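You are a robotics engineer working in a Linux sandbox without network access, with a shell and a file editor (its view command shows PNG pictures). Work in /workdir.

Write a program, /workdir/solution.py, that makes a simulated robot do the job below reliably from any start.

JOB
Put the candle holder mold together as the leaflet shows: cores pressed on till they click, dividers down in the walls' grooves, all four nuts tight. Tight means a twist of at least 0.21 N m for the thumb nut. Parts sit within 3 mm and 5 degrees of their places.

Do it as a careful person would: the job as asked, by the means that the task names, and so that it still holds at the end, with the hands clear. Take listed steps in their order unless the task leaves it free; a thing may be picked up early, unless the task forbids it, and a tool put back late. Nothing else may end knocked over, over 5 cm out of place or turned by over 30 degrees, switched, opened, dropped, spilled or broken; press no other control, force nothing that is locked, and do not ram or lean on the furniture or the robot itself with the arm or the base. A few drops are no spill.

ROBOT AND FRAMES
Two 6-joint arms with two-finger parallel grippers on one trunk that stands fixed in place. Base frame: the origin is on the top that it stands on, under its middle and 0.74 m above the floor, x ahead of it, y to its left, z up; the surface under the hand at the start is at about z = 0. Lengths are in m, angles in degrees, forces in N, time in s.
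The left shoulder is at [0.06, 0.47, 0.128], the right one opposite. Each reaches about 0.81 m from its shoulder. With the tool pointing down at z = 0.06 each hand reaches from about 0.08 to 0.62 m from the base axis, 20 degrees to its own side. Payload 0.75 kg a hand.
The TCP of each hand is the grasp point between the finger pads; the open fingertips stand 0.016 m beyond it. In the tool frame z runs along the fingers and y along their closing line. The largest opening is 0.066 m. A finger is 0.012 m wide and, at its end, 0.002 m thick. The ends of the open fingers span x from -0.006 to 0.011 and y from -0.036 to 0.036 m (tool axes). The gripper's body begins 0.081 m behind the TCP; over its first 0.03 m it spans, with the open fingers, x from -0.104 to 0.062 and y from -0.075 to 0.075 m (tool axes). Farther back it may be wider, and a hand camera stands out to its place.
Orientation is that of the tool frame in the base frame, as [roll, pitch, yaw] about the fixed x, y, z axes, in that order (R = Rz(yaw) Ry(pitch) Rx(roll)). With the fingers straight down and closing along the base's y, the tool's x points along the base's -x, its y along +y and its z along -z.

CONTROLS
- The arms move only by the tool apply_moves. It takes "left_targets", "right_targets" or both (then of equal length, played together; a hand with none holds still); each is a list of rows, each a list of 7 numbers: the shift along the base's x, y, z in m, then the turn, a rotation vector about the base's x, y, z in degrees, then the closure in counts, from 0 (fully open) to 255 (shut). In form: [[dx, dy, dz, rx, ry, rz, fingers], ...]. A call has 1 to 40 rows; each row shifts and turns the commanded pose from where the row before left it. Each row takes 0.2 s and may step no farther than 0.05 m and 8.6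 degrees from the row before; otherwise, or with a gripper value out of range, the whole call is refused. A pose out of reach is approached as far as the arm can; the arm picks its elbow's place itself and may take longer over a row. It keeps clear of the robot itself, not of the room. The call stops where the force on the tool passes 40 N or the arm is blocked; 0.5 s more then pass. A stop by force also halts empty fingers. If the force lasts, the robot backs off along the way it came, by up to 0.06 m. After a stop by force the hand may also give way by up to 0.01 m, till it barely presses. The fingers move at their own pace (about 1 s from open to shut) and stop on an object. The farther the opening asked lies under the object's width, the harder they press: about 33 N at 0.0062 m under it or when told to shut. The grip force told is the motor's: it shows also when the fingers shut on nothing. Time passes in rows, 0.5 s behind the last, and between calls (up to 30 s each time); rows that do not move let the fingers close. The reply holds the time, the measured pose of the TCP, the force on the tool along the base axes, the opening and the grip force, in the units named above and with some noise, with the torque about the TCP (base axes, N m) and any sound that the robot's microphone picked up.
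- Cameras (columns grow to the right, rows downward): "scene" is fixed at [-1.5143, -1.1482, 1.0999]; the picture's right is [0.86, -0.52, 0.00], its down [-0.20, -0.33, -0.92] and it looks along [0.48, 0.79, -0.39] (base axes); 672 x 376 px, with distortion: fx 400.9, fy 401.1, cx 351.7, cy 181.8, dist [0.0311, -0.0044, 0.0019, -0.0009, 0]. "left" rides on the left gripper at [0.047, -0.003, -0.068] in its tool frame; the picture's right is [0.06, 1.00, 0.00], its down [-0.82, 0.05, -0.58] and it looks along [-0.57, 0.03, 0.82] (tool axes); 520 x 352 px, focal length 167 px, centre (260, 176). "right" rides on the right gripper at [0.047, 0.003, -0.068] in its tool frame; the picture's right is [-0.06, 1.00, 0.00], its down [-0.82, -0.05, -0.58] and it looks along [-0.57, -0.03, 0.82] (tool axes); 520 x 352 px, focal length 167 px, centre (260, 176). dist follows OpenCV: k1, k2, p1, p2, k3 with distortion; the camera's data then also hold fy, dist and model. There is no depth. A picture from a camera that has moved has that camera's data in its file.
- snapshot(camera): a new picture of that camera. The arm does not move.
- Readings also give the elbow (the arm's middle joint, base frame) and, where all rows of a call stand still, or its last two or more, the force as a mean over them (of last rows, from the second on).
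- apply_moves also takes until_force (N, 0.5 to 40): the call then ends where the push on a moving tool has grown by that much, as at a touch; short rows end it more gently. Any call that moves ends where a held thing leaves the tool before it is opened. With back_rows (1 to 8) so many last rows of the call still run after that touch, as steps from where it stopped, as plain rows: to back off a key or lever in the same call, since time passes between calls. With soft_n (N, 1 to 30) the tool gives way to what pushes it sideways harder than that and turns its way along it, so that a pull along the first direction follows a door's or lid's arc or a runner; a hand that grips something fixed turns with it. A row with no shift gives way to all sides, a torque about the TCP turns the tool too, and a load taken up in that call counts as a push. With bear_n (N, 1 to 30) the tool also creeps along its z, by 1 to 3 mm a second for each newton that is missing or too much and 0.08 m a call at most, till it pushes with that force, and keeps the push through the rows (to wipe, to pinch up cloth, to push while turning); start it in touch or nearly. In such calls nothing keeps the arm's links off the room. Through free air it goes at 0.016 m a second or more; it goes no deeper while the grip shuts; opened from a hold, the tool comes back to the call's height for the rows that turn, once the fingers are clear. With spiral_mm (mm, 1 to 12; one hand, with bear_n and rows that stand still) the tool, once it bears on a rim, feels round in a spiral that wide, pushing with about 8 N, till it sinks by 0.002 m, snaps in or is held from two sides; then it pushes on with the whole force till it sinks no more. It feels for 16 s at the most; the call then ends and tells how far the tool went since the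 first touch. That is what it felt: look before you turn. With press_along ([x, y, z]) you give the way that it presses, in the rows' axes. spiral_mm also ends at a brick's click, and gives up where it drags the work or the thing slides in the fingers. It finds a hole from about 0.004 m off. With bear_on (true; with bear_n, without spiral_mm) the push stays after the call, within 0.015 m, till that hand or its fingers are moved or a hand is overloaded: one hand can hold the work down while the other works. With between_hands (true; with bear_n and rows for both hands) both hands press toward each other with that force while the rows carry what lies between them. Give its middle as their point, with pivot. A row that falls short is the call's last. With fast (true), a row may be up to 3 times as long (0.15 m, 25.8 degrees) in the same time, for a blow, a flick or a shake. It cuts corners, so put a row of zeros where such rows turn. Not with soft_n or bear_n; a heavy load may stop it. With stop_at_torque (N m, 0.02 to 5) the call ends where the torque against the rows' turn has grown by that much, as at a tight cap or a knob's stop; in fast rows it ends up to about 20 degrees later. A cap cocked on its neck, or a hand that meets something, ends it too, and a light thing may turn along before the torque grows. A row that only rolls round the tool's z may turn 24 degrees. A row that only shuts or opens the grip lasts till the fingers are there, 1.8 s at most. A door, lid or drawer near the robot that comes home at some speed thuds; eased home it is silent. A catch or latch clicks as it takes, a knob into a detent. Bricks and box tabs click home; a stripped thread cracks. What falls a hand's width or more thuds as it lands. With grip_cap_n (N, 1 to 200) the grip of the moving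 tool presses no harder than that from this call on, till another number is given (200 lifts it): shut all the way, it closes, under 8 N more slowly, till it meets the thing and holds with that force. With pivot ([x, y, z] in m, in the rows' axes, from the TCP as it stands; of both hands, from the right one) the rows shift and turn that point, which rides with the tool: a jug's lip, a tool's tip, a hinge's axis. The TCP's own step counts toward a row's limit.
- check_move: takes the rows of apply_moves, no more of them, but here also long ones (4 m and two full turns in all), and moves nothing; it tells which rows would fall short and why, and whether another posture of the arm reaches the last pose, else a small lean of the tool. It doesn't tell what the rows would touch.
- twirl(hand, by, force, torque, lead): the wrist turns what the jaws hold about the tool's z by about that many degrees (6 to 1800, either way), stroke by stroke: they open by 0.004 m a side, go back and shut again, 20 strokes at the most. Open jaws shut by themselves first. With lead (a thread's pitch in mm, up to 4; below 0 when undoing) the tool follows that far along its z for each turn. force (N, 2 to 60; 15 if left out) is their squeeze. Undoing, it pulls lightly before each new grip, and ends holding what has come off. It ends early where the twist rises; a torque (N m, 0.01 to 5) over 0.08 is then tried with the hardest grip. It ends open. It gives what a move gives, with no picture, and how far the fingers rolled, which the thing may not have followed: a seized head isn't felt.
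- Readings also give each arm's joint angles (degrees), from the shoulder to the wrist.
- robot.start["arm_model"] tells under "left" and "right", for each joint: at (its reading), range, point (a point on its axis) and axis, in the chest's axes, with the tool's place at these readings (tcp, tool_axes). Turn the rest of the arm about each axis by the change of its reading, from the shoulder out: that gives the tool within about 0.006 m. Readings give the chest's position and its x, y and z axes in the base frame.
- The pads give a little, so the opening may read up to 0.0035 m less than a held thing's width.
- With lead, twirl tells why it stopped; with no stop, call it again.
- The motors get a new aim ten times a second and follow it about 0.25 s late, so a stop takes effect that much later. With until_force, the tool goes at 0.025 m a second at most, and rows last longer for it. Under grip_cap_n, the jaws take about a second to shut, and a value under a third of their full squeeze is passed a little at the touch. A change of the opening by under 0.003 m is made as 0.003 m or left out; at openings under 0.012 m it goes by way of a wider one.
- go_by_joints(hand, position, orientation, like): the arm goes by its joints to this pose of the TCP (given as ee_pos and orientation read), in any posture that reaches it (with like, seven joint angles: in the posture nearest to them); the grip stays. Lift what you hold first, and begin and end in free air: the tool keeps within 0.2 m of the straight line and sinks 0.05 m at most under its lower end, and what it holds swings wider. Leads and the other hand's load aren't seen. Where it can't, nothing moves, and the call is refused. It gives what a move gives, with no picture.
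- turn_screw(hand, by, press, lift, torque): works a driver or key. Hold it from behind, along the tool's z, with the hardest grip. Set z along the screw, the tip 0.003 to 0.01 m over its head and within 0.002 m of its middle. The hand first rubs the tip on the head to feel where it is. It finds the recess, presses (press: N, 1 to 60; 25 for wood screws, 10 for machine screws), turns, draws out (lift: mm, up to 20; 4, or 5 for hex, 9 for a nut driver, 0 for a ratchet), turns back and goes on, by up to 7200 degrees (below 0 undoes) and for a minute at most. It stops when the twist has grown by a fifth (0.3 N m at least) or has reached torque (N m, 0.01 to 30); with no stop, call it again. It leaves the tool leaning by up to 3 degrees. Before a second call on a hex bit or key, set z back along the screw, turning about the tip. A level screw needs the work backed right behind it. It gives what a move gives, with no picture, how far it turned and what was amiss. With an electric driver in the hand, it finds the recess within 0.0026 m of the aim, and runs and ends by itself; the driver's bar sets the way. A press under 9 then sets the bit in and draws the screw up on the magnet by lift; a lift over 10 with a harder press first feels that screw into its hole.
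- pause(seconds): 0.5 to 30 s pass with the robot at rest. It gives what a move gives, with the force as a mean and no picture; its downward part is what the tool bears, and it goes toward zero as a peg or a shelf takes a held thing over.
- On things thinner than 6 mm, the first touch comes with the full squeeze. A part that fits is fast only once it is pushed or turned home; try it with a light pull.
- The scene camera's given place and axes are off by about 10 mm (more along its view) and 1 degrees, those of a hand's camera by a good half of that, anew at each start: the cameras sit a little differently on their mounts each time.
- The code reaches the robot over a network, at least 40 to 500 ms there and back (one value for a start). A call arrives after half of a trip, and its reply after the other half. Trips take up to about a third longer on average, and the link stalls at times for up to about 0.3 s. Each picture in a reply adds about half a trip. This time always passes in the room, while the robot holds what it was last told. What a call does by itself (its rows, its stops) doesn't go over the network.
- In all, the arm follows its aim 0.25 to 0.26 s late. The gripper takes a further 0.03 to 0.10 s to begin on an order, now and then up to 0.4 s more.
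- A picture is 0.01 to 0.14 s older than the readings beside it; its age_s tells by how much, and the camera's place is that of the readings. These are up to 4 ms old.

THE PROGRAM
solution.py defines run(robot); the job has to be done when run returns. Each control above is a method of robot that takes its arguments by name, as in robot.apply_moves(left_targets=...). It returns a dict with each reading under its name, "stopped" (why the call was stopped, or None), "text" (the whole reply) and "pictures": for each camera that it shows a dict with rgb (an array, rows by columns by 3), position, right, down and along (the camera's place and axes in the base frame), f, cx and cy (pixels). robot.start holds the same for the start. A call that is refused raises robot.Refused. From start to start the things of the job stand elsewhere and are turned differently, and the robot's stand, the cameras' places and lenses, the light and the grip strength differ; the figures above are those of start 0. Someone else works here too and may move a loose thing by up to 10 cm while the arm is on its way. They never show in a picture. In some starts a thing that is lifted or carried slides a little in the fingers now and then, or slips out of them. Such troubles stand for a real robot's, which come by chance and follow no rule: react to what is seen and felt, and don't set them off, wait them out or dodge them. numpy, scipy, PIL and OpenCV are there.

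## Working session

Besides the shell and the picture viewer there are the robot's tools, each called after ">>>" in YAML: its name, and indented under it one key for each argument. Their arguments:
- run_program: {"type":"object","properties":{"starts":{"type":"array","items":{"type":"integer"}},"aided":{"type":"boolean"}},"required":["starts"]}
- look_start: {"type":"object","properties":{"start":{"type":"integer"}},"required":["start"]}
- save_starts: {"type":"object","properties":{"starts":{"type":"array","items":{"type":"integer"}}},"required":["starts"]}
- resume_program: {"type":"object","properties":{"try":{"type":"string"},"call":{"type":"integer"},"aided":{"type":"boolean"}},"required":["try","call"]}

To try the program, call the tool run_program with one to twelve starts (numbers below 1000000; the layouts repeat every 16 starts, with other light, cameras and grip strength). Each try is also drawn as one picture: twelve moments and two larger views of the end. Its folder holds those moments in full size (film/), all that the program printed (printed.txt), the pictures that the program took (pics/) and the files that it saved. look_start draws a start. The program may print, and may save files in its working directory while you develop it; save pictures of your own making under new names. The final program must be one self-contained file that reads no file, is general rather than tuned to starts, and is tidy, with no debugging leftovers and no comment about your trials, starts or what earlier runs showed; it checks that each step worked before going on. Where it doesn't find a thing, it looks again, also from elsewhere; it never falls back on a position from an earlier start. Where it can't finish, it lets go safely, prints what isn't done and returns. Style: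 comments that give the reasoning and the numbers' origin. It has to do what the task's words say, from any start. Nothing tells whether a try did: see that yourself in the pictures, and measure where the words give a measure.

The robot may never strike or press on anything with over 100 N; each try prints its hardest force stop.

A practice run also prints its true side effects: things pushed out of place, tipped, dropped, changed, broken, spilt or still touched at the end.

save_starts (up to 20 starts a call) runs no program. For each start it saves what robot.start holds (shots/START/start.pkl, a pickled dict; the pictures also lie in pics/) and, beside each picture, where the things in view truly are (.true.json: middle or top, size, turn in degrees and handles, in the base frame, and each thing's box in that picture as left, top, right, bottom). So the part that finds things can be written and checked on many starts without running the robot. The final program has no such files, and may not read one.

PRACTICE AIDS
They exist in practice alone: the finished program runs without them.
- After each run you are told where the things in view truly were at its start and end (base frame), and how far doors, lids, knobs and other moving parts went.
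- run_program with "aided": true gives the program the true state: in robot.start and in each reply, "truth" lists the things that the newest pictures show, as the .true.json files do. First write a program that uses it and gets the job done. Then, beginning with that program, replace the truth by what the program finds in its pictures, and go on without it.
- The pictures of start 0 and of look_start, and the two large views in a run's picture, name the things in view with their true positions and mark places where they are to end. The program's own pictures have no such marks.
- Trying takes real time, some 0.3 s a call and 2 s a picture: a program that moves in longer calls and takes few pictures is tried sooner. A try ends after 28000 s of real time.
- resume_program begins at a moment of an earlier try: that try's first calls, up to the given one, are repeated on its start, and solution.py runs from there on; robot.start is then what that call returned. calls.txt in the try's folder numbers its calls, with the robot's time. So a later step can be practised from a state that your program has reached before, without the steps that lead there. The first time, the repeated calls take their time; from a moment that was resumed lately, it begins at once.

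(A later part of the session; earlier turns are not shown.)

```bash
cd /workdir && ls && wc -l src/*.py lib/*.py final.py && cat solution.py | head -50 && cat lib/drops.py && cat lib/hooks.py
```

```text
final.py
lib
pics
runs
shots
solution.py
src
start0
tmp
tools
   148 src/a_geometry.py
   203 src/b_parts.py
   388 src/c_vision.py
   165 src/d_arm.py
   107 src/e_survey.py
   148 src/f_plan.py
   159 src/g_bench.py
   511 src/h_job.py
   143 lib/ba0.py
  1867 lib/core.py
    64 lib/dev.py
    27 lib/drops.py
    59 lib/ex.py
    38 lib/hooks.py
    49 lib/kin.py
  1795 final.py
  5871 total
import sys; sys.path.insert(0,'/workdir/lib')
import core
from drops import *
def job(R):
    J=Job(R); b=J.bench; b.calibrate(); rng=seed(R); T={}
    if rng.random()<.5: J.step('core'); J.step('wall')
    for kind,where in (('divider','home'),('divider',rng.choice(['table','plate'])),('wall',rng.choice(['home','table'])),('core',rng.choice(['table','plate'])),('nut',rng.choice(['table','plate']))):
        try: drop(J,kind,where,rng); log('DROPPED',kind,where)
        except Trouble as e: log('TROUBLE',e); b.busy.set_opening(.05)
    b.park(); V=[]
    look=Arm.look
    def spy(a):
        v=look(a); T.update({(t['name'],tuple(t['centre'])):t for t in R.truth}); return v
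    Arm.look=spy
    for a in b.arms: V+=survey(a)
    near=[]
    for t in list(T.values()):
        import dev
        k=dev.KIND.get(t['name'])
        if k and k!='plate' and not any(p.kind==k and np.linalg.norm(carry(p.pose,(0,0,p.size[2]/2))-t['centre'])<.014 and t['tilt']<5 for p in b.parts):
            c=np.array(t['centre']); a=b.arms[int(c[1]<0)]; W=[]; log('FALLEN',t)
            d=c-a.shoulder; yaw0=math.atan2(d[1],d[0])
            for dy in (-90,0,90):
                pose=tool_pose((c[0],c[1],max(c[2]+.06,.115)),yaw0+dy*DEG)
                if a.reaches(pose) and b.obstacles().gaps(carry(pose,HAND_BODY)).min()>.02:
                    b.travel(a,pose); W.append(frozen(a.look()))
            near.append((k,t,W))
    for a in b.arms: a.robot=None
    pickle.dump((b,[frozen(v) for v in V],near),open('scene.pkl','wb'))
def run(robot): core.dev_run(robot,job)
"""deliberate drops, to practise the recovery on"""
import core, pickle, copy
from core import *
def seed(R): return np.random.default_rng(int(abs(R.start['right_ee_pos'][0])*1e4+abs(R.start['right_ee_pos'][1])*1e6+R.start['pictures']['left']['rgb'].sum()))
def grab(J,kind):
    t=J.plan(kind,COMING,True)[0]; t.part.put(t.part.pose@upright(0,0,0,t.spin)); h=Hold(J.bench,t.arm,t.part,t.grip); h.pick_up(COMING); return h
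def release(h):
    b,a=h.bench,h.arm
    h.follow(); a.set_opening(h.part.size[1]+.02); a.move(raised(a.tool,.05))
def drop(J,kind,where,rng):
    b=J.bench; h=grab(J,kind); a,p=h.arm,h.part; start=p.pose.copy()
    if where=='home':
        a.move(raised(a.tool,.05),step=.01); h.follow()
        pose=raised(start,rng.uniform(.018,.045))@frame(turn([rng.choice([-1,1])*rng.uniform(3,10)*DEG*(3 if kind=='wall' else 1),rng.normal()*5*DEG*(kind!='wall'),rng.normal()*3*DEG]),(0,rng.normal()*.004,0))
        a.move(h.goal(pose),step=.01); return release(h)
    if where=='table':
        spots=[s for s in free_spots(p,b.obstacles(p)) if b.obstacles(p).gaps(carry(s,p.points()))[1:].min()>.04]
    else: spots=[b.plate.pose@upright(rng.uniform(-.09,.09),rng.uniform(-.04,.04),.03,rng.uniform(0,6.3)) for _ in range(60)]
    rng.shuffle(spots)
    for s in spots:
        tilt=[0,rng.choice([-1,1])*rng.uniform(55,65)*DEG,0] if kind in ROUND and where=='table' else [rng.choice([-1,1])*rng.uniform(10,20)*DEG*(2 if kind=='wall' else 1),0,0]
        pose=raised(s,rng.uniform(.05,.07))@frame(turn(tilt))
        if a.reaches(h.goal(raised(pose,.06))) and b.obstacles(p).gaps(carry(h.goal(pose),HAND_BODY)).min()>.012:
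            b.travel(a,h.goal(pose),p); return release(h)
    log('NO SPOT',kind,where); release(h)
def frozen(view):
    v=copy.copy(view); v.arm=copy.copy(view.arm); v.arm.robot=None; v.arm.reply=None; v.arm.pairs=[]; return v


# ---- dev hooks
np.set_printoptions(precision=1,suppress=True,linewidth=200)
DEVR=[None]; SHOTS=[]
def log(*a):
    if DEVR[0]: DEVR[0].say(*a)
    else: print(*a)
def log_fit(tag,part,guess,fit):
    d=step_between(guess,fit.pose); sd=np.sqrt(np.diag(fit.covariance))
    log('   ',tag,part.kind,d[:3]*1e3,d[3:]/DEG,f'{fit.matched}/{fit.expected}','sd',sd[:3]*1e3,'' if fit.good() else 'BAD')
def state(a,tag,goal=None):
    log('  ',tag,a.side,'tcp',a.tool[:3,3]*1e3,'' if goal is None else f'err {a.error(goal)*1e3}','F',a.force,'op',round(a.opening*1e3,1),'t',a.reply['time_s'])
def keep(bench,view,tag,part=None):
    import dev,pickle
    R=DEVR[0]
    if R is None: return
    cv2.imwrite(f'v{R.n:04d}_{tag}.jpg',dev.draw(view,bench.parts,2,reach=2),[1,85])
    v=copy.copy(view); v.arm=copy.copy(view.arm); v.arm.robot=None; v.arm.reply=None; v.arm.pairs=[]
    with open('shots.pkl','ab') as f: pickle.dump((R.n,tag,v,bench.parts,part,R.truth),f)
    if part is not None and R.truth:
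        T=[t for t in R.truth if dev.KIND.get(t['name'])==part.kind]; P=[t for t in R.truth if dev.KIND.get(t['name'])=='plate']
        if T and P:
            mid=carry(part.pose,(0,0,part.size[2]/2)); t=min(T,key=lambda t:np.linalg.norm(t['centre']-mid))
            pm=carry(bench.plate.pose,(0,0,.0375))
            log('       est-truth (rel plate)',((mid-pm)-(np.array(t['centre'])-P[0]['centre']))*1e3,'tilt',t['tilt'],'plate',P[0]['centre'],P[0]['yaw'])
def dev_run(robot,job=None):
    import dev,traceback
    DEVR[0]=R=dev.Logged(robot)
    try: (job or run)(R)
    except Exception: R.say(traceback.format_exc()); print('CRASH')
def log_truth(bench):
    import dev
    R=DEVR[0]
    if not R or not R.truth: return
    for t in R.truth:
        k=dev.KIND.get(t['name'])
        if k and k!='plate' and not any(p.kind==k and np.linalg.norm(carry(p.pose,(0,0,p.size[2]/2))-t['centre'])<.016 for p in bench.parts): log('UNSEEN',k,t['centre'],'tilt',t['tilt'],'yaw',t['yaw'])
```

```bash
cd /workdir && cat src/a_geometry.py src/b_parts.py
```

```text
"""Assemble the candle holder mold: three cores, two walls, four dividers, four nuts.

The arms read their own pose several degrees wrong, so the program first calibrates
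joint offsets and hand cameras against the plate and the parts.  Every grasp and every
fit is then aimed by fitting the parts' edges in a fresh picture, and is checked by
sight and by feel before the next one begins.  Lengths are in m, angles in radians.
"""
import contextlib
import copy
import math
import random

import cv2
import numpy as np

DEG = math.pi / 180
UP = np.array([0.0, 0.0, 1.0])
TOOL_DOWN = np.diag([-1.0, 1.0, -1.0])


class Trouble(Exception):
    """A step went wrong; the caller looks again and tries anew."""


# --------------------------------------------------------------------------- poses

def turn(vector):
    return cv2.Rodrigues(np.asarray(vector, float))[0]


def turn_vector(rotation):
    return cv2.Rodrigues(np.ascontiguousarray(rotation))[0].ravel()


def frame(rotation=np.eye(3), position=(0, 0, 0)):
    pose = np.eye(4)
    pose[:3, :3], pose[:3, 3] = rotation, position
    return pose


def upright(x, y, z=0.0, yaw=0.0):
    return frame(turn(yaw * UP), (x, y, z))


def raised(pose, height):
    return upright(0, 0, height) @ pose


def inverse(pose):
    return frame(pose[:3, :3].T, -pose[:3, :3].T @ pose[:3, 3])


def carry(pose, points):
    return np.asarray(points) @ pose[:3, :3].T + pose[:3, 3]


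def nudge(pose, step):
    """The pose shifted by step[:3] and turned by step[3:], both in its own axes."""
    return pose @ frame(turn(step[3:]), step[:3])


def step_between(start, end):
    change = inverse(start) @ end
    return np.r_[change[:3, 3], turn_vector(change[:3, :3])]


def adjoint(pose):
    """Maps a small step in the pose's own axes to the same motion in its parent's."""
    rotation, matrix = pose[:3, :3], np.zeros((6, 6))
    matrix[:3, :3] = matrix[3:, 3:] = rotation
    matrix[:3, 3:] = np.cross(pose[:3, 3], rotation.T).T
    return matrix


def spread(shift, lift, tilt, yaw):
    """Covariance of a pose from its standard deviations."""
    return np.diag(np.square([shift, shift, lift, tilt, tilt, yaw]))


def yaw_of(pose):
    return math.atan2(pose[1, 0], pose[0, 0])


def tilt_of(pose):
    return math.acos(min(1.0, abs(pose[2, 2])))


def wrap(angle):
    return (angle + math.pi) % (2 * math.pi) - math.pi


def gap(a, b):
    """Level distance between two poses."""
    return math.hypot(*(a[:2, 3] - b[:2, 3]))


def lattice(*spans):
    """Points at most 0.03 apart that fill a box."""
    axes = [np.linspace(low, high, math.ceil((high - low) / 0.03) + 1) for low, high in spans]
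    return np.stack(np.meshgrid(*axes), -1).reshape(-1, 3)


# ---------------------------------------------------------------------- kinematics

# Link lengths and joint ranges as robot.start["arm_model"] gives them.
UPPER_ARM = np.array([0.0596, 0.0, 0.3])
FOREARM, HAND = 0.3, 0.1997
JOINT_LOW = np.array([-175, -104, 2, -175, -105, -175]) * DEG
JOINT_HIGH = np.array([175, 70, 178, 175, 126, 175]) * DEG


class Chain:
    """Kinematics of one arm; the two differ only in the sense of their z joints."""

    def __init__(self, side):
        self.sense = 1 if side == "right" else -1
        self.shoulder = np.array([0.06, -0.47 * self.sense, 0.128])

    def forward(self, joints):
        """The tool's pose, and each joint's motion as a small step about the base."""
        roll, pitch = self.sense * UP, np.array([0.0, 1.0, 0.0])
        links = ((roll, 0 * UP), (pitch, UPPER_ARM), (pitch, FOREARM * UP),
                 (roll, 0 * UP), (pitch, 0 * UP), (roll, HAND * UP))
        point, rotation, points, axes = self.shoulder, np.eye(3), [], []
        for (axis, link), angle in zip(links, joints):
            points.append(point)
            axes.append(rotation @ axis)
            rotation = rotation @ turn(axis * angle)
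            point = point + rotation @ link
        return frame(rotation, point), np.c_[np.cross(points, axes), axes].T

    def wrist(self, pose):
        return pose[:3, 3] - HAND * pose[:3, 2] - self.shoulder

    def joints_for(self, pose):
        """Elbow-up joint angles for a tool pose (the stretched arm if it is too far)."""
        wrist = self.wrist(pose)
        azimuth, out = math.atan2(wrist[1], wrist[0]), math.hypot(wrist[0], wrist[1])
        upper, crook = math.hypot(*UPPER_ARM), math.atan2(UPPER_ARM[0], UPPER_ARM[2])
        cosine = (wrist @ wrist - upper ** 2 - FOREARM ** 2) / (2 * upper * FOREARM)
        bend = math.acos(max(-1.0, min(1.0, cosine)))
        lift = math.atan2(out, wrist[2]) - math.atan2(FOREARM * math.sin(bend),
                                                      upper + FOREARM * math.cos(bend))
        rest = (turn(azimuth * UP) @ turn([0, lift + bend, 0])).T @ pose[:3, :3]
        return np.array([self.sense * azimuth, lift - crook, bend + crook,
                         self.sense * math.atan2(rest[1, 2], rest[0, 2]),
                         math.acos(max(-1.0, min(1.0, rest[2, 2]))),
                         self.sense * math.atan2(rest[2, 1], -rest[2, 0])])


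# --------------------------------------------------------------------------- parts

# Sizes measured from hand camera pictures.  A part's frame lies in the middle of its
# underside with x along its length; a wall's grooves face its +y.
SIZE = {"plate": (0.290, 0.124, 0.0155), "core": (0.040, 0.040, 0.018),
        "wall": (0.280, 0.022, 0.040), "divider": (0.071, 0.006, 0.040),
        "nut": (0.028, 0.028, 0.014)}
COUNT = {"plate": 1, "core": 3, "wall": 2, "divider": 4, "nut": 4}
ROUND = ("core", "nut")
PLATE_TOP = 0.0165   # its rim, which SIZE gives, is chamfered
PIN_X, PIN_RADIUS, PIN_TOP = (-0.069, 0.0, 0.069), 0.0028, 0.0248
STUD_X, STUD_Y, STUD_RADIUS, STUD_TOP = 0.124, 0.0425, 0.004, 0.075
GROOVE_X, GROOVE_WIDTH, GROOVE_DEPTH = (-0.1035, -0.0345, 0.0345, 0.1035), 0.0075, 0.005
WALL_HOLE, NUT_HOLE = 0.0044, 0.004   # radii
CORE_CHAMFER = 0.002
RACK_FLOOR = 0.006
WALL_TOP = PLATE_TOP + SIZE["wall"][2]
# The parts' places on the plate, in the leaflet's order.  The walls' grooves face inward.
SEATS = {"core": [upright(x, 0, PLATE_TOP) for x in PIN_X],
         "wall": [upright(0, -STUD_Y, PLATE_TOP), upright(0, STUD_Y, PLATE_TOP, math.pi)],
         "divider": [upright(x, 0, PLATE_TOP, math.pi / 2) for x in GROOVE_X],
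         "nut": [upright(i * STUD_X, j * STUD_Y, WALL_TOP) for i in (-1, 1) for j in (-1, 1)]}

# Colour weights whose sum falls from a part to whatever lies around it, scaled so that
# a fall of 1 per pixel is the faintest that still counts as an edge.  A fourth number of 1
# marks a crease between two faces, of which the hand's shadow can make either the darker.
CONTRAST = {"plate": np.array([-1, -1, -1, 0]) / 30, "pin": np.array([1, 1, 1, 0]) / 24,
            "finger": np.array([-1, -1, -1, 0]) / 18, "core": np.array([1, -2, 1, 0]) / 16,
            "nut": np.array([1, 0, -1, 0]) / 10, "wall": np.array([0, 0.3, 0.7, 0]) / 8,
            "divider": np.array([-1, 0, 1, 0]) / 12, "nut foot": np.array([0.3, 0, -1, 0]) / 8,
            "nut hole": np.array([1, 0.5, -1, 0]) / 12, "crease": np.array([1, 1, 1, 18]) / 18,
            "blue crease": np.array([-1, 0, 1, 9]) / 9}


def line(start, end, outward, count, contrast):
    """Samples of a straight edge: rows of point, tangent, outward way, colour weights."""
    start, along = np.array(start, float), np.subtract(end, start)
    points = start + (np.arange(count)[:, None] + 0.5) / count * along
    rest = np.r_[along / np.linalg.norm(along), outward, CONTRAST[contrast]]
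    return np.c_[points, np.tile(rest, (count, 1))]


def ring(centre, radius, count, contrast, hole=False):
    angles = np.arange(count) * 2 * math.pi / count
    radial = np.c_[np.cos(angles), np.sin(angles), np.zeros(count)]
    return np.c_[centre + radius * radial, np.cross(UP, radial), -radial if hole else radial,
                 np.tile(CONTRAST[contrast], (count, 1))]


def facing(edges, eye):
    """Which edges border a side face that is turned toward the eye."""
    return np.sum((eye - edges[:, :3]) * edges[:, 6:9], axis=1) > 0


def box_rim(size, z, counts, contrast):
    x, y = size[0] / 2, size[1] / 2
    return np.concatenate(
        [line((-x, s * y, z), (x, s * y, z), (0, s, 0), counts[0], contrast) for s in (-1, 1)]
        + [line((s * x, -y, z), (s * x, y, z), (s, 0, 0), counts[1], contrast) for s in (-1, 1)])


def outline(top, foot, eye):
    """A prism's outline: the top rim on the far side, the foot rim on the near side."""
    return np.r_[top[~facing(top, eye)], foot[facing(foot, eye)]]


def plate_edges(eye):
    rims = [box_rim(SIZE["plate"], z, (48, 20), "plate") for z in (SIZE["plate"][2], 0)]
    pins = [ring((x, 0, PIN_TOP), PIN_RADIUS, 8, "pin") for x in PIN_X]
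    return np.concatenate([outline(*rims, eye)] + pins)


def core_edges(eye):
    radius, height = SIZE["core"][0] / 2, SIZE["core"][2]
    top = ring((0, 0, height), radius - CORE_CHAMFER, 48, "core")
    shoulder = ring((0, 0, height - CORE_CHAMFER), radius, 48, "core")
    near = facing(shoulder, eye)
    chamfer_seen = np.sum((eye - top[:, :3]) * (top[:, 6:9] + UP), axis=1) > 0
    shoulder[near, 9:] = CONTRAST["crease"]
    foot = ring((0, 0, 0), radius, 24, "core")
    return np.r_[top[~chamfer_seen], shoulder[chamfer_seen], foot[facing(foot, eye)]]


def nut_edges(eye):
    radius, height = SIZE["nut"][0] / 2, SIZE["nut"][2]
    top, foot = ring((0, 0, height), radius, 32, "nut"), ring((0, 0, 0), radius, 16, "nut foot")
    top[facing(top, eye), 9:] = CONTRAST["crease"]
    hole = ring((0, 0, height), NUT_HOLE, 16, "nut hole", hole=True)
    return np.r_[top, foot[facing(foot, eye)], hole]


def wall_edges(_eye):
    """The top face only: it is the brightest thing around, and shows holes and grooves."""
    side, height, half = SIZE["wall"][1] / 2, SIZE["wall"][2], GROOVE_WIDTH / 2
    rim = box_rim(SIZE["wall"], height, (56, 5), "wall")
    cut = (rim[:, 1] > side - 1e-6) & (np.abs(rim[:, :1] - GROOVE_X).min(axis=1) < half + 0.001)
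    edges = [rim[~cut]]
    edges += [ring((s * STUD_X, 0, height), WALL_HOLE, 12, "wall", hole=True) for s in (-1, 1)]
    floor = side - GROOVE_DEPTH
    for x in GROOVE_X:
        edges.append(line((x - half / 2, floor, height), (x + half / 2, floor, height),
                          (0, 1, 0), 2, "wall"))
        edges += [line((x + s * half, floor + 0.001, height), (x + s * half, side - 0.0005, height),
                       (-s, 0, 0), 3, "wall") for s in (-1, 1)]
    return np.concatenate(edges)


def divider_edges(eye, foot=False):
    """The outline, by default without the lower half, which the rack or the walls hide.

    An end face is seen at a glancing angle, and looks grey rather than blue."""
    x, y, height = SIZE["divider"][0] / 2, SIZE["divider"][1] / 2, SIZE["divider"][2]
    rim = box_rim(SIZE["divider"], height, (20, 8), "divider")
    rim[facing(rim, eye), 9:] = CONTRAST["blue crease"]
    edges = [rim]
    for sx in (-1, 1):
        end_seen = sx * eye[0] > x
        for sy in (-1, 1):
            if end_seen != (sy * eye[1] > y):
                edges.append(line((sx * x, sy * y, height), (sx * x, sy * y, 0 if foot else height / 2),
                                  *(((0, sy, 0), 4, "crease") if end_seen else ((sx, 0, 0), 6, "divider"))))
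        if foot and sx * eye[0] > x + 0.004:
            edges.append(line((sx * x, 0.0006 - y, 0), (sx * x, y - 0.0006, 0), (sx, 0, 0), 6, "crease"))
    return np.concatenate(edges)


EDGES = {"plate": plate_edges, "core": core_edges, "nut": nut_edges, "wall": wall_edges,
         "divider": divider_edges}


class Part:
    """A part on the table.  The plate has the fitted parts as riders, each with its seat.

    A wall or divider may be `lying` on its side; its frame then has y toward its former top."""

    def __init__(self, kind, pose, lying=False):
        self.kind, self.pose, self.lying = kind, pose, lying
        self.size = np.array(SIZE[kind])[[0, 2, 1] if lying else [0, 1, 2]]
        self.floor = pose[2, 3]   # the height of what it stands on; None if it lies as it fell
        self.seat, self.riders, self.tight = np.eye(4), [], False

    def put(self, pose):
        self.pose = pose
        for rider in self.riders:
            rider.pose = pose @ rider.seat

    def level_pose(self):
        return upright(*self.pose[:2, 3], self.floor, yaw_of(self.pose))

    def edges(self, eye):
        if self.lying and self.kind == "wall":
            return box_rim(self.size, self.size[2], (56, 9), "wall")
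        if self.lying:
            return outline(*(box_rim(self.size, z, (20, 12), "divider") for z in (self.size[2], 0)), eye)
        if self.kind == "divider" and self.pose[2, 3] > 2 * PLATE_TOP:
            return divider_edges(eye, foot=True)
        return EDGES[self.kind](eye)

    def middle(self):
        return carry(self.pose, self.size * UP / 2)

    def points(self):
        x, y, z = self.size
        return lattice((-x / 2, x / 2), (-y / 2, y / 2), (0, z))

    def solids(self):
        """What the part fills: the pose of the middle, the half sizes, and whether it is round."""
        solids = [(self.pose @ upright(0, 0, self.size[2] / 2), self.size / 2, self.kind in ROUND)]
        if self.kind == "plate":
            half = np.array([STUD_RADIUS, STUD_RADIUS, STUD_TOP / 2])
            solids += [(self.pose @ upright(i * STUD_X, j * STUD_Y, STUD_TOP / 2), half, True)
                       for i in (-1, 1) for j in (-1, 1)]
        return solids


def solids_of(parts, *but):
    return [solid for part in parts if part not in but for solid in part.solids()]


# The fingers in the tool frame, measured from the hand cameras' own pictures.
FULL_OPENING, TIP_Z, TIP_X = 0.066, 0.016, (-0.00114, 0.00843)


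def finger_edges(opening):
    edges = []
    for s in (-1, 1):
        inner, outer = np.array([TIP_X[0], s * opening / 2, TIP_Z]), np.array(
            [TIP_X[1], s * (opening / 2 + 0.00235), TIP_Z])
        up_inner, up_outer = np.array([-0.366, s * 0.103, -1]), np.array([0.204, s * 0.429, -1])
        edges += [line(inner + 0.003 * up_inner, inner + 0.05 * up_inner, (0, -s, 0), 24, "finger"),
                  line(outer + 0.003 * up_outer, outer + 0.028 * up_outer, (0, s, 0), 14, "finger"),
                  line(inner + [0.002, 0, 0], inner + [0.007, 0, 0], (0, -s, 0), 5, "finger")]
    return np.concatenate(edges)


def finger_outline(opening, s):
    """A polygon that covers one finger as the hand's camera sees it."""
    corners = np.array([(-0.0232, 0.006, -0.044), (-0.0012, 0, 0.016), (0.0084, 0, 0.016),
                        (0.0084, 0.0024, 0.016), (0.0175, 0.0196, -0.024), (0.0175, 0.2, -0.024),
                        (-0.02, 0.2, -0.07), (-0.03, 0.008, -0.07)])
    return (corners + [0, opening / 2, 0]) * [1, s, 1]
```

```bash
cd /workdir && cat src/c_vision.py
```

```text
# -------------------------------------------------------------------------- vision

TABLE_COLOUR = np.array([170.0, 150.0, 116.0])   # pictures are balanced to this paper colour
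EDGE_NOISE = 0.4                                  # px
EDGE_SWELL = 0.25                                 # px
EDGE_BIAS = 0.18                                  # px; blur spreads light toward the dark side


class View:
    """One hand camera picture with the pose that the robot reported for it."""

    def __init__(self, arm, picture, opening):
        self.arm, self.opening, self.raw = arm, opening, picture["rgb"]
        self.focal = picture["f"]
        self.centre = np.array([picture["cx"], picture["cy"]]) - 0.5   # pixels count from their middle
        axes = np.array([picture["right"], picture["down"], picture["along"]]).T
        self.reported = frame(turn(turn_vector(axes)), picture["position"])
        self.update()

    def update(self):
        """Work out the true poses and the fingers' mask from the arm's present calibration."""
        arm = self.arm
        self.joints = arm.joints_for(arm.reading_behind(self.reported))
        self.tool, self.motions = arm.forward(self.joints + arm.offsets)
        self.camera = self.tool @ arm.mount
        mask = np.zeros(self.raw.shape[:2], np.uint8)
        for s in (-1, 1):
            corners = self.project(carry(inverse(arm.mount), finger_outline(self.opening, s)))
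            cv2.fillPoly(mask, [np.round(corners).astype(np.int32)], 1)
        self.fingers = cv2.dilate(mask, np.ones((2 * arm.mask_margin + 1,) * 2, np.uint8))

    def colours(self, pixels):
        """Balanced colours at an array of fractional pixel positions."""
        pixels = np.float32(pixels).reshape(len(pixels), -1, 2)
        values = cv2.remap(np.float32(self.raw), pixels, None, cv2.INTER_LINEAR,
                           borderMode=cv2.BORDER_REPLICATE)
        return values * self.arm.balance

    def project(self, points):
        return points[:, :2] / np.maximum(points[:, 2:], 1e-3) * self.focal + self.centre

    def shows(self, pixels, behind_fingers=False):
        height, width = self.fingers.shape
        column, row = np.moveaxis(np.round(np.clip(pixels, -1, 1e4)).astype(int), -1, 0)
        inside = (column >= 1) & (column < width - 1) & (row >= 1) & (row < height - 1)
        if behind_fingers:
            return inside
        return inside & (self.fingers[row * inside, column * inside] == 0)

    def hidden(self, points, solids):
        """Which points (camera axes) lie behind one of the solids, grown by 1 mm."""
        hidden = np.zeros(len(points), bool)
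        for pose, half, _ in solids:
            local = inverse(pose) @ self.camera
            rays = points @ local[:3, :3].T + 1e-12
            ends = (np.array([-1, 1])[:, None, None] * (half + 0.001) - local[:3, 3]) / rays
            enter, leave = ends.min(axis=0).max(axis=1), ends.max(axis=0).min(axis=1)
            hidden |= (enter < leave) & (enter < 0.985) & (leave > 0)
        return hidden


class Sighting:
    """Where a model's edges truly run in a view, sought across each edge within `reach` px."""

    def __init__(self, view, edges, local, reach, solids=(), on_fingers=False):
        self.view = view
        points = carry(local, edges[:, :3])
        pixels = view.project(points)
        tangent, outward = (view.project(points + 1e-4 * edges[:, i:i + 3] @ local[:3, :3].T) - pixels
                            for i in (3, 6))
        normals = tangent[:, ::-1] * [1, -1] / (np.linalg.norm(tangent, axis=1)[:, None] + 1e-12)
        normals *= np.sign(np.sum(normals * outward, axis=1))[:, None]
        seen = (points[:, 2] > 0.02) & view.shows(pixels, on_fingers) & ~view.hidden(points, solids)
        self.expected = int(seen.sum())
        edges, pixels, normals = edges[seen], pixels[seen], normals[seen]
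        found, offsets = self.search(edges[:, 9:], pixels, normals, reach, on_fingers)
        self.points, self.normals = edges[found, :3], normals[found]
        self.pixels = (pixels + offsets[:, None] * normals)[found]

    def search(self, contrast, pixels, normals, reach, on_fingers):
        if not len(pixels):
            return np.zeros(0, bool), np.zeros(0)
        steps = np.arange(-reach - 1.5, reach + 1.6, 0.5)
        path = pixels[:, None] + steps[:, None] * normals[:, None]
        colours = self.view.colours(path)
        profile = np.sum(colours * contrast[:, None, :3], axis=2)
        clear = self.view.shows(path, on_fingers)
        fall = (profile[:, :-4] - profile[:, 4:]) / 2 * (clear[:, :-4] & clear[:, 4:])
        fall = np.where(contrast[:, 3:] > 0, np.abs(fall), fall)
        steps, rows = steps[2:-2], np.arange(len(pixels))
        # The strongest peak wins, with a mild preference for one near the expected place.
        peaks = (fall[:, 1:-1] >= fall[:, :-2]) & (fall[:, 1:-1] > fall[:, 2:])
        best = 1 + np.argmax(peaks * fall[:, 1:-1] / (1 + (steps[1:-1] / reach) ** 2), axis=1)
        before, top, after = (fall[rows, best + i] for i in (-1, 0, 1))
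        found = peaks[rows, best - 1] & (top > 1) & (before > 0) & (after > 0)
        offsets = steps[best] + 0.25 * (before - after) / np.minimum(before - 2 * top + after, -1e-6)
        inner, outer = (colours[rows, best + i].mean(axis=1) + 1 for i in (0, 4))
        return found, offsets - EDGE_BIAS * np.tanh(2 * np.log(inner / outer))

    def misses(self, local):
        """Distances (px) from the model's edges to those found, and their slopes for a step of it."""
        points, normals = carry(local, self.points), self.normals
        depth = np.maximum(points[:, 2:], 1e-3)
        misses = np.sum((self.view.project(points) - self.pixels) * normals, axis=1)
        slope = np.c_[normals, -np.sum(normals * points[:, :2], axis=1)[:, None] / depth]
        slope = slope * self.view.focal / depth @ local[:3, :3]
        return misses, np.c_[slope, np.cross(self.points, slope)]


def edge_weights(misses, scale):
    return 1 / (scale * (1 + (misses / (2 * scale)) ** 2)) ** 2


def sight(view, part, pose, reach, around=(), member=None):
    """The edges of a part at this pose, or of one of its riders, in the part's own frame."""
    local = inverse(view.camera) @ pose
    seat = member.seat if member in part.riders else np.eye(4)
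    edges = (member or part).edges(inverse(local @ seat)[:3, 3])
    edges[:, :9] = (edges[:, :9].reshape(-1, 3) @ seat[:3, :3].T).reshape(-1, 9)
    edges[:, :3] += seat[:3, 3]
    return Sighting(view, edges, local, reach, solids_of(around, member or part))


class Fit:
    """The pose of a part that best explains its edges in some views, given a first guess.

    The parts `around` may hide it; `members` are those of it and its riders that count."""

    def __init__(self, part, views, guess, covariance, reaches, around=(), members=None):
        prior, pose = np.linalg.inv(covariance), guess
        for reach in reaches:
            sightings = [sight(view, part, pose, reach, around, member)
                         for view in views for member in members or [part]]
            swells = np.zeros(len(sightings))
            for round_ in range(1, 6):
                scale = max(EDGE_NOISE, reach / round_ ** 2)
                information, pull, self.matched = prior.copy(), prior @ step_between(guess, pose), 0
                for i, sighting in enumerate(sightings):
                    misses, slopes = sighting.misses(inverse(sighting.view.camera) @ pose)
                    weights = edge_weights(misses - swells[i], scale)
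                    # Blur swells or shrinks a whole outline a little, which must not pass for nearness.
                    blend = weights / (weights.sum() + EDGE_SWELL ** -2)
                    swells[i] = blend @ misses
                    information += (slopes.T * weights) @ (slopes - blend @ slopes)
                    pull += (slopes.T * weights) @ (misses - swells[i])
                    self.matched += int(np.sum(np.abs(misses - swells[i]) < 0.9))
                pose = nudge(pose, -np.linalg.solve(information, pull))
        self.pose, self.covariance = pose, np.linalg.inv(information)
        self.expected = sum(sighting.expected for sighting in sightings)
        self.share = self.matched / max(self.expected, 1)

    def good(self, least=14, share=0.6):
        return self.matched >= least and self.share >= share


def camera_doubt(view, pose, shift, angle):
    """What doubt about the camera's pose means for the pose of a thing that it sees."""
    lever = adjoint(inverse(pose) @ view.camera)
    return lever @ spread(shift, shift, angle, angle) @ lever.T


def colour_mask(view, kind):
    """Pixels with a kind's colour; the limits lie between the parts' and the paint spots'."""
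    red, green, blue = np.moveaxis(cv2.blur(view.raw, (2, 2)) * view.arm.balance + 1, -1, 0)
    grey = (blue > 0.86 * red) & (blue < 1.35 * red) & (np.abs(red + blue - 2 * green) < 0.2 * green)
    if kind in ROUND:
        red = np.where(view.raw[..., 0] > 248, 1.25 * red, red)   # their lit tops overexpose
    if kind == "core":
        return (red > 1.55 * green) & (blue > 1.05 * green) & (red > 60)
    if kind == "nut":
        return (red > 1.3 * green) & (blue < 0.63 * green) & (red > 80)
    if kind == "divider":
        return (red < 0.8 * green) & (blue > 1.25 * green) & (blue > 60)
    if kind == "wall":
        return grey & (green > 185)
    if kind == "plate":
        return (blue > 0.86 * red) & (red < 1.3 * green) & (blue < 1.4 * green) & (green < 105)
    return grey


def colour_evidence(views, kind, known=()):
    """For each view an image: 1 where a kind's colour shows on none of the known parts, -1 where
    another colour does, and 0 where the fingers or those parts may hide it."""
    images = {}
    for view in views:
        image = images[view] = np.float32(np.where(colour_mask(view, kind), 1, -1))
        for part in known:
            points = carry(inverse(view.camera) @ part.pose, part.points())
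            if part.kind != "plate" and points[:, 2].max() > 0.02:
                hull = cv2.convexHull(np.int32(view.project(points[points[:, 2] > 0.02])))
                cover = cv2.fillConvexPoly(np.zeros_like(view.fingers), hull, 1)
                cover = cv2.dilate(cover, np.ones((5, 5), np.uint8)) > 0
                image[cover] = np.maximum(image[cover], 0) * (part.kind != kind)
        image[view.fingers > 0] = 0
    return images


# The map of the table: all that either arm can reach, in 2 mm cells (rows along x).
CELL, MAP_CORNER, MAP_SHAPE = 0.002, np.array([-0.06, -0.66]), (400, 660)
CELLS = np.moveaxis(np.indices(MAP_SHAPE), 0, -1).reshape(-1, 2) * CELL + MAP_CORNER


def from_above(images, height, doubt=1.0):
    """The images' evidence (-1..1, 0 where unseen) for each cell of the map at this height.

    Only what truly lies at that height falls on the same cell in every view, so a view
    that speaks against a cell counts `doubt` times as much as one that speaks for it."""
    points = np.c_[CELLS, np.full(len(CELLS), height)]
    votes, weights = np.zeros(len(CELLS)), np.zeros(len(CELLS))
    for view, image in images.items():
        local = carry(inverse(view.camera), points)
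        pixels, distance = view.project(local), np.linalg.norm(local, axis=1)
        steep = (view.camera[2, 3] - height) / distance
        seen = (local[:, 2] > 0.02) & (steep > 0.35) & view.shows(pixels)
        column, row = np.round(pixels[seen]).astype(int).T
        vote = steep[seen] / distance[seen] * image[row, column]
        votes[seen] += np.minimum(vote, doubt * vote)
        weights[seen] += np.abs(vote)
    return np.float32(np.clip(votes / (weights + 1e-9), -1, 1).reshape(MAP_SHAPE))


def stencil(size, yaw, round_):
    """Weights that score 1 where evidence fills a part's top and is absent just around it."""
    band = 0.008
    radius = int(math.hypot(size[0] / 2 + band, size[1] / 2 + band) / CELL) + 1
    x, y = np.mgrid[-radius:radius + 1, -radius:radius + 1] * CELL
    along, across = x * math.cos(yaw) + y * math.sin(yaw), y * math.cos(yaw) - x * math.sin(yaw)
    outside = (np.hypot(x, y) - size[0] / 2 if round_ else
               np.maximum(np.abs(along) - size[0] / 2, np.abs(across) - size[1] / 2))
    inner, around = outside <= 0, (outside > 0.001) & (outside <= band)
    return np.float32(inner / inner.sum() - around / around.sum()) / 2


def best_matches(evidence, size, round_, count, least=0.3):
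    """The places where a top face of this size fits the evidence best: (score, pose on the table)."""
    yaws = [0.0] if round_ else np.arange(0, 180, 3) * DEG
    score, best_yaw = np.full(MAP_SHAPE, -1, np.float32), np.zeros(MAP_SHAPE)
    for yaw in yaws:
        layer = cv2.filter2D(evidence, -1, stencil(size, yaw, round_), borderType=cv2.BORDER_CONSTANT)
        best_yaw[layer > score] = yaw
        score = np.maximum(score, layer)
    matches = []
    while len(matches) < count and score.max() > least:
        cell = np.unravel_index(np.argmax(score), MAP_SHAPE)
        matches.append((score[cell], upright(*np.array(cell) * CELL + MAP_CORNER, 0, best_yaw[cell])))
        blot = (cell[::-1], (max(size[1], 0.03) * 1.6 / CELL, size[0] * 1.6 / CELL), -best_yaw[cell] / DEG)
        cv2.ellipse(score, tuple(np.float64(item).tolist() for item in blot), -1, -1)
    return matches


def darkness(part, views, places):
    """How much darker a part's top is at these places than 0.01 m to either side along it (0..1)."""
    shares, weights = [0.0], [1e-9]
    for view in views:
        for x, y in places:
            spots = [(x + dx, y, part.size[2]) for dx in (0, -0.01, 0.01)]
            local = carry(inverse(view.camera) @ part.pose, spots)
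            pixels = view.project(local)
            if view.shows(pixels).all() and local[0, 2] > 0.02:
                light = view.colours(pixels).mean(axis=(1, 2)) + 1
                shares.append(1 - light[0] / light[1:].mean())
                weights.append(np.linalg.norm(local[0]) ** -2)
    return np.average(shares, weights=weights)


def face_grooves(wall, views):
    """Turn a standing wall's frame so that +y is the side whose top edge has the dark notches."""
    inset = SIZE["wall"][1] / 2 - GROOVE_DEPTH / 2
    front, back = (darkness(wall, views, [(x, s * inset) for x in GROOVE_X]) for s in (1, -1))
    if front < back:
        wall.pose = wall.pose @ upright(0, 0, 0, math.pi)


def face_top(part, views, before):
    """Turn a lying part's frame so that +y is where its top went when it toppled from `before`."""
    way = part.middle() - before.middle()
    if before.lying:
        way = before.pose[:3, 1]
    elif part.kind == "wall":
        grooves_up = darkness(part, views, [(x, 0) for x in GROOVE_X]) > 0.08
        way = before.pose[:3, 1] * (-1 if grooves_up else 1)
    if part.pose[:2, 1] @ way[:2] < 0:
        part.pose = part.pose @ upright(0, 0, 0, math.pi)


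def detect(kind, views, around=(), floor=0.0):
    """All parts of a kind that stand upright on `floor` in these views, the surest first."""
    evidence = from_above(colour_evidence(views, kind), floor + SIZE[kind][2], 3)
    found = []
    for _, place in best_matches(evidence, SIZE[kind], kind in ROUND, COUNT[kind] + 3):
        part = Part(kind, raised(place, floor))
        covariance = spread(0.01, 0.002, 0.2 * DEG, 3 * DEG)
        fit = Fit(part, views, part.pose, covariance, (5, 3, 2), around)
        if fit.good(share=0.55) and all(gap(fit.pose, other.pose) > 0.015 for _, other in found):
            part.pose = fit.pose
            if kind == "wall":
                face_grooves(part, views)
            found.append((fit.share, part))
    return [part for _, part in sorted(found, key=lambda item: -item[0])]


def detect_fallen(before, views, around):
    """Find a lost part however it fell: on other things, tilted or on its side.  None if unseen."""
    kind, guesses = before.kind, []
    images = colour_evidence(views, kind, around)
    for top in np.arange(0.008, 0.085, 0.012):
        evidence = from_above(images, top, 2)
        for lying in (False,) if kind in ROUND else (False, True):
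            part = Part(kind, np.eye(4), lying)
            if top > part.size[2] - 0.007:
                # It is likelier to lie near where it was lost than to be a far patch of its colour.
                guesses += [(score - gap(pose, before.pose), part, raised(pose, top))
                            for score, pose in best_matches(evidence, part.size, kind in ROUND, 4, 0.2)]
    best, most = None, 0
    for _, guess, top in sorted(guesses, key=lambda guess: -guess[0])[:8]:
        for roll in np.array([0, -30, 30] if guess.lying else [0]) * DEG:
            pose = top @ frame(turn([roll, 0, 0])) @ upright(0, 0, -guess.size[2])
            part = Part(kind, pose, guess.lying)
            fit = Fit(part, views, pose, spread(0.01, 0.01, 10 * DEG, 5 * DEG), (8, 5, 3, 2), around)
            log('   fallen?', kind, part.lying, round(_, 2), top[:3, 3] * 1e3, round(roll / DEG), '->', fit.pose[:3, 3] * 1e3, round(tilt_of(fit.pose) / DEG), fit.matched, round(fit.share, 2)) if VERBOSE else 0  # DEV
            part.pose, part.floor = fit.pose, None
            if (fit.good(40, 0.65) and fit.matched * fit.share ** 2 > most
                    and all(np.linalg.norm(part.middle() - other.middle()) > 0.012
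                            for other in around if other.kind == kind)):
                best, most = part, fit.matched * fit.share ** 2
    if best and best.lying:
        face_top(best, views, before)
    elif best and kind == "wall":
        face_grooves(best, views)
    return best


VERBOSE = False  # DEV
# --------------------------------------------------------------------- calibration

# Expected sizes of the joints' offsets, and of a camera's shift and turn on its mount.
OFFSET_SPREAD = np.array([1.0, 0.4, 0.4, 2.5, 2.5, 2.5]) * DEG
MOUNT_SPREAD = np.r_[[0.006] * 3, [0.7 * DEG] * 3]


def adjust(arms, sightings, parts, reach):
    """Least squares over both arms' joint offsets and camera mounts and the parts' places.

    `sightings` pairs each Sighting with its part, or with None for the hand's own fingers."""
    level = [0, 1, 5]   # a standing part can only shift in x and y and turn about z
    first = {thing: 12 * i for i, thing in enumerate(arms)}
    first.update({part: 12 * len(arms) + 3 * i for i, part in enumerate(parts)})
    spreads = np.r_[np.tile(np.r_[OFFSET_SPREAD, MOUNT_SPREAD], len(arms)),
                    np.tile([0.02, 0.02, 0.2], len(parts))]
    for round_ in range(1, 6):
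        state = np.concatenate([np.r_[arm.offsets, step_between(arm.nominal_mount, arm.mount)]
                                for arm in arms] + [np.zeros(3 * len(parts))])
        information, pull = np.diag(spreads ** -2.0), state / spreads ** 2
        for sighting, part in sightings:
            view, arm = sighting.view, sighting.view.arm
            tool, motions = arm.forward(view.joints + arm.offsets)
            local = inverse(tool @ arm.mount) @ part.pose if part else inverse(arm.mount)
            misses, slopes = sighting.misses(local)
            columns = np.zeros((len(misses), len(spreads)))
            columns[:, first[arm] + 6:first[arm] + 12] = -slopes @ adjoint(inverse(local))
            if part:
                columns[:, first[arm]:first[arm] + 6] = -slopes @ adjoint(inverse(part.pose)) @ motions
                columns[:, first[part]:first[part] + 3] = slopes[:, level]
            weighted = columns.T * edge_weights(misses, max(EDGE_NOISE, reach / round_ ** 2))
            information += weighted @ columns
            pull += weighted @ misses
        change = -np.linalg.solve(information, pull)
        for arm in arms:
            arm.offsets = arm.offsets + change[first[arm]:first[arm] + 6]
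            arm.mount = nudge(arm.mount, change[first[arm] + 6:first[arm] + 12])
        for part in parts:
            part.pose = part.pose @ upright(*np.insert(change[first[part]:first[part] + 3], 2, 0))


def finger_sightings(views, reach):
    return [(Sighting(view, finger_edges(view.opening), inverse(view.arm.mount), reach, on_fingers=True),
             None) for view in views]


def refine_calibration(arms, views, parts, reaches):
    for reach in reaches:
        sightings = finger_sightings(views, reach) + [
            (sight(view, part, part.pose, reach, parts), part) for view in views for part in parts]
        adjust(arms, sightings, parts, reach)
        for view in views:
            view.update()
```

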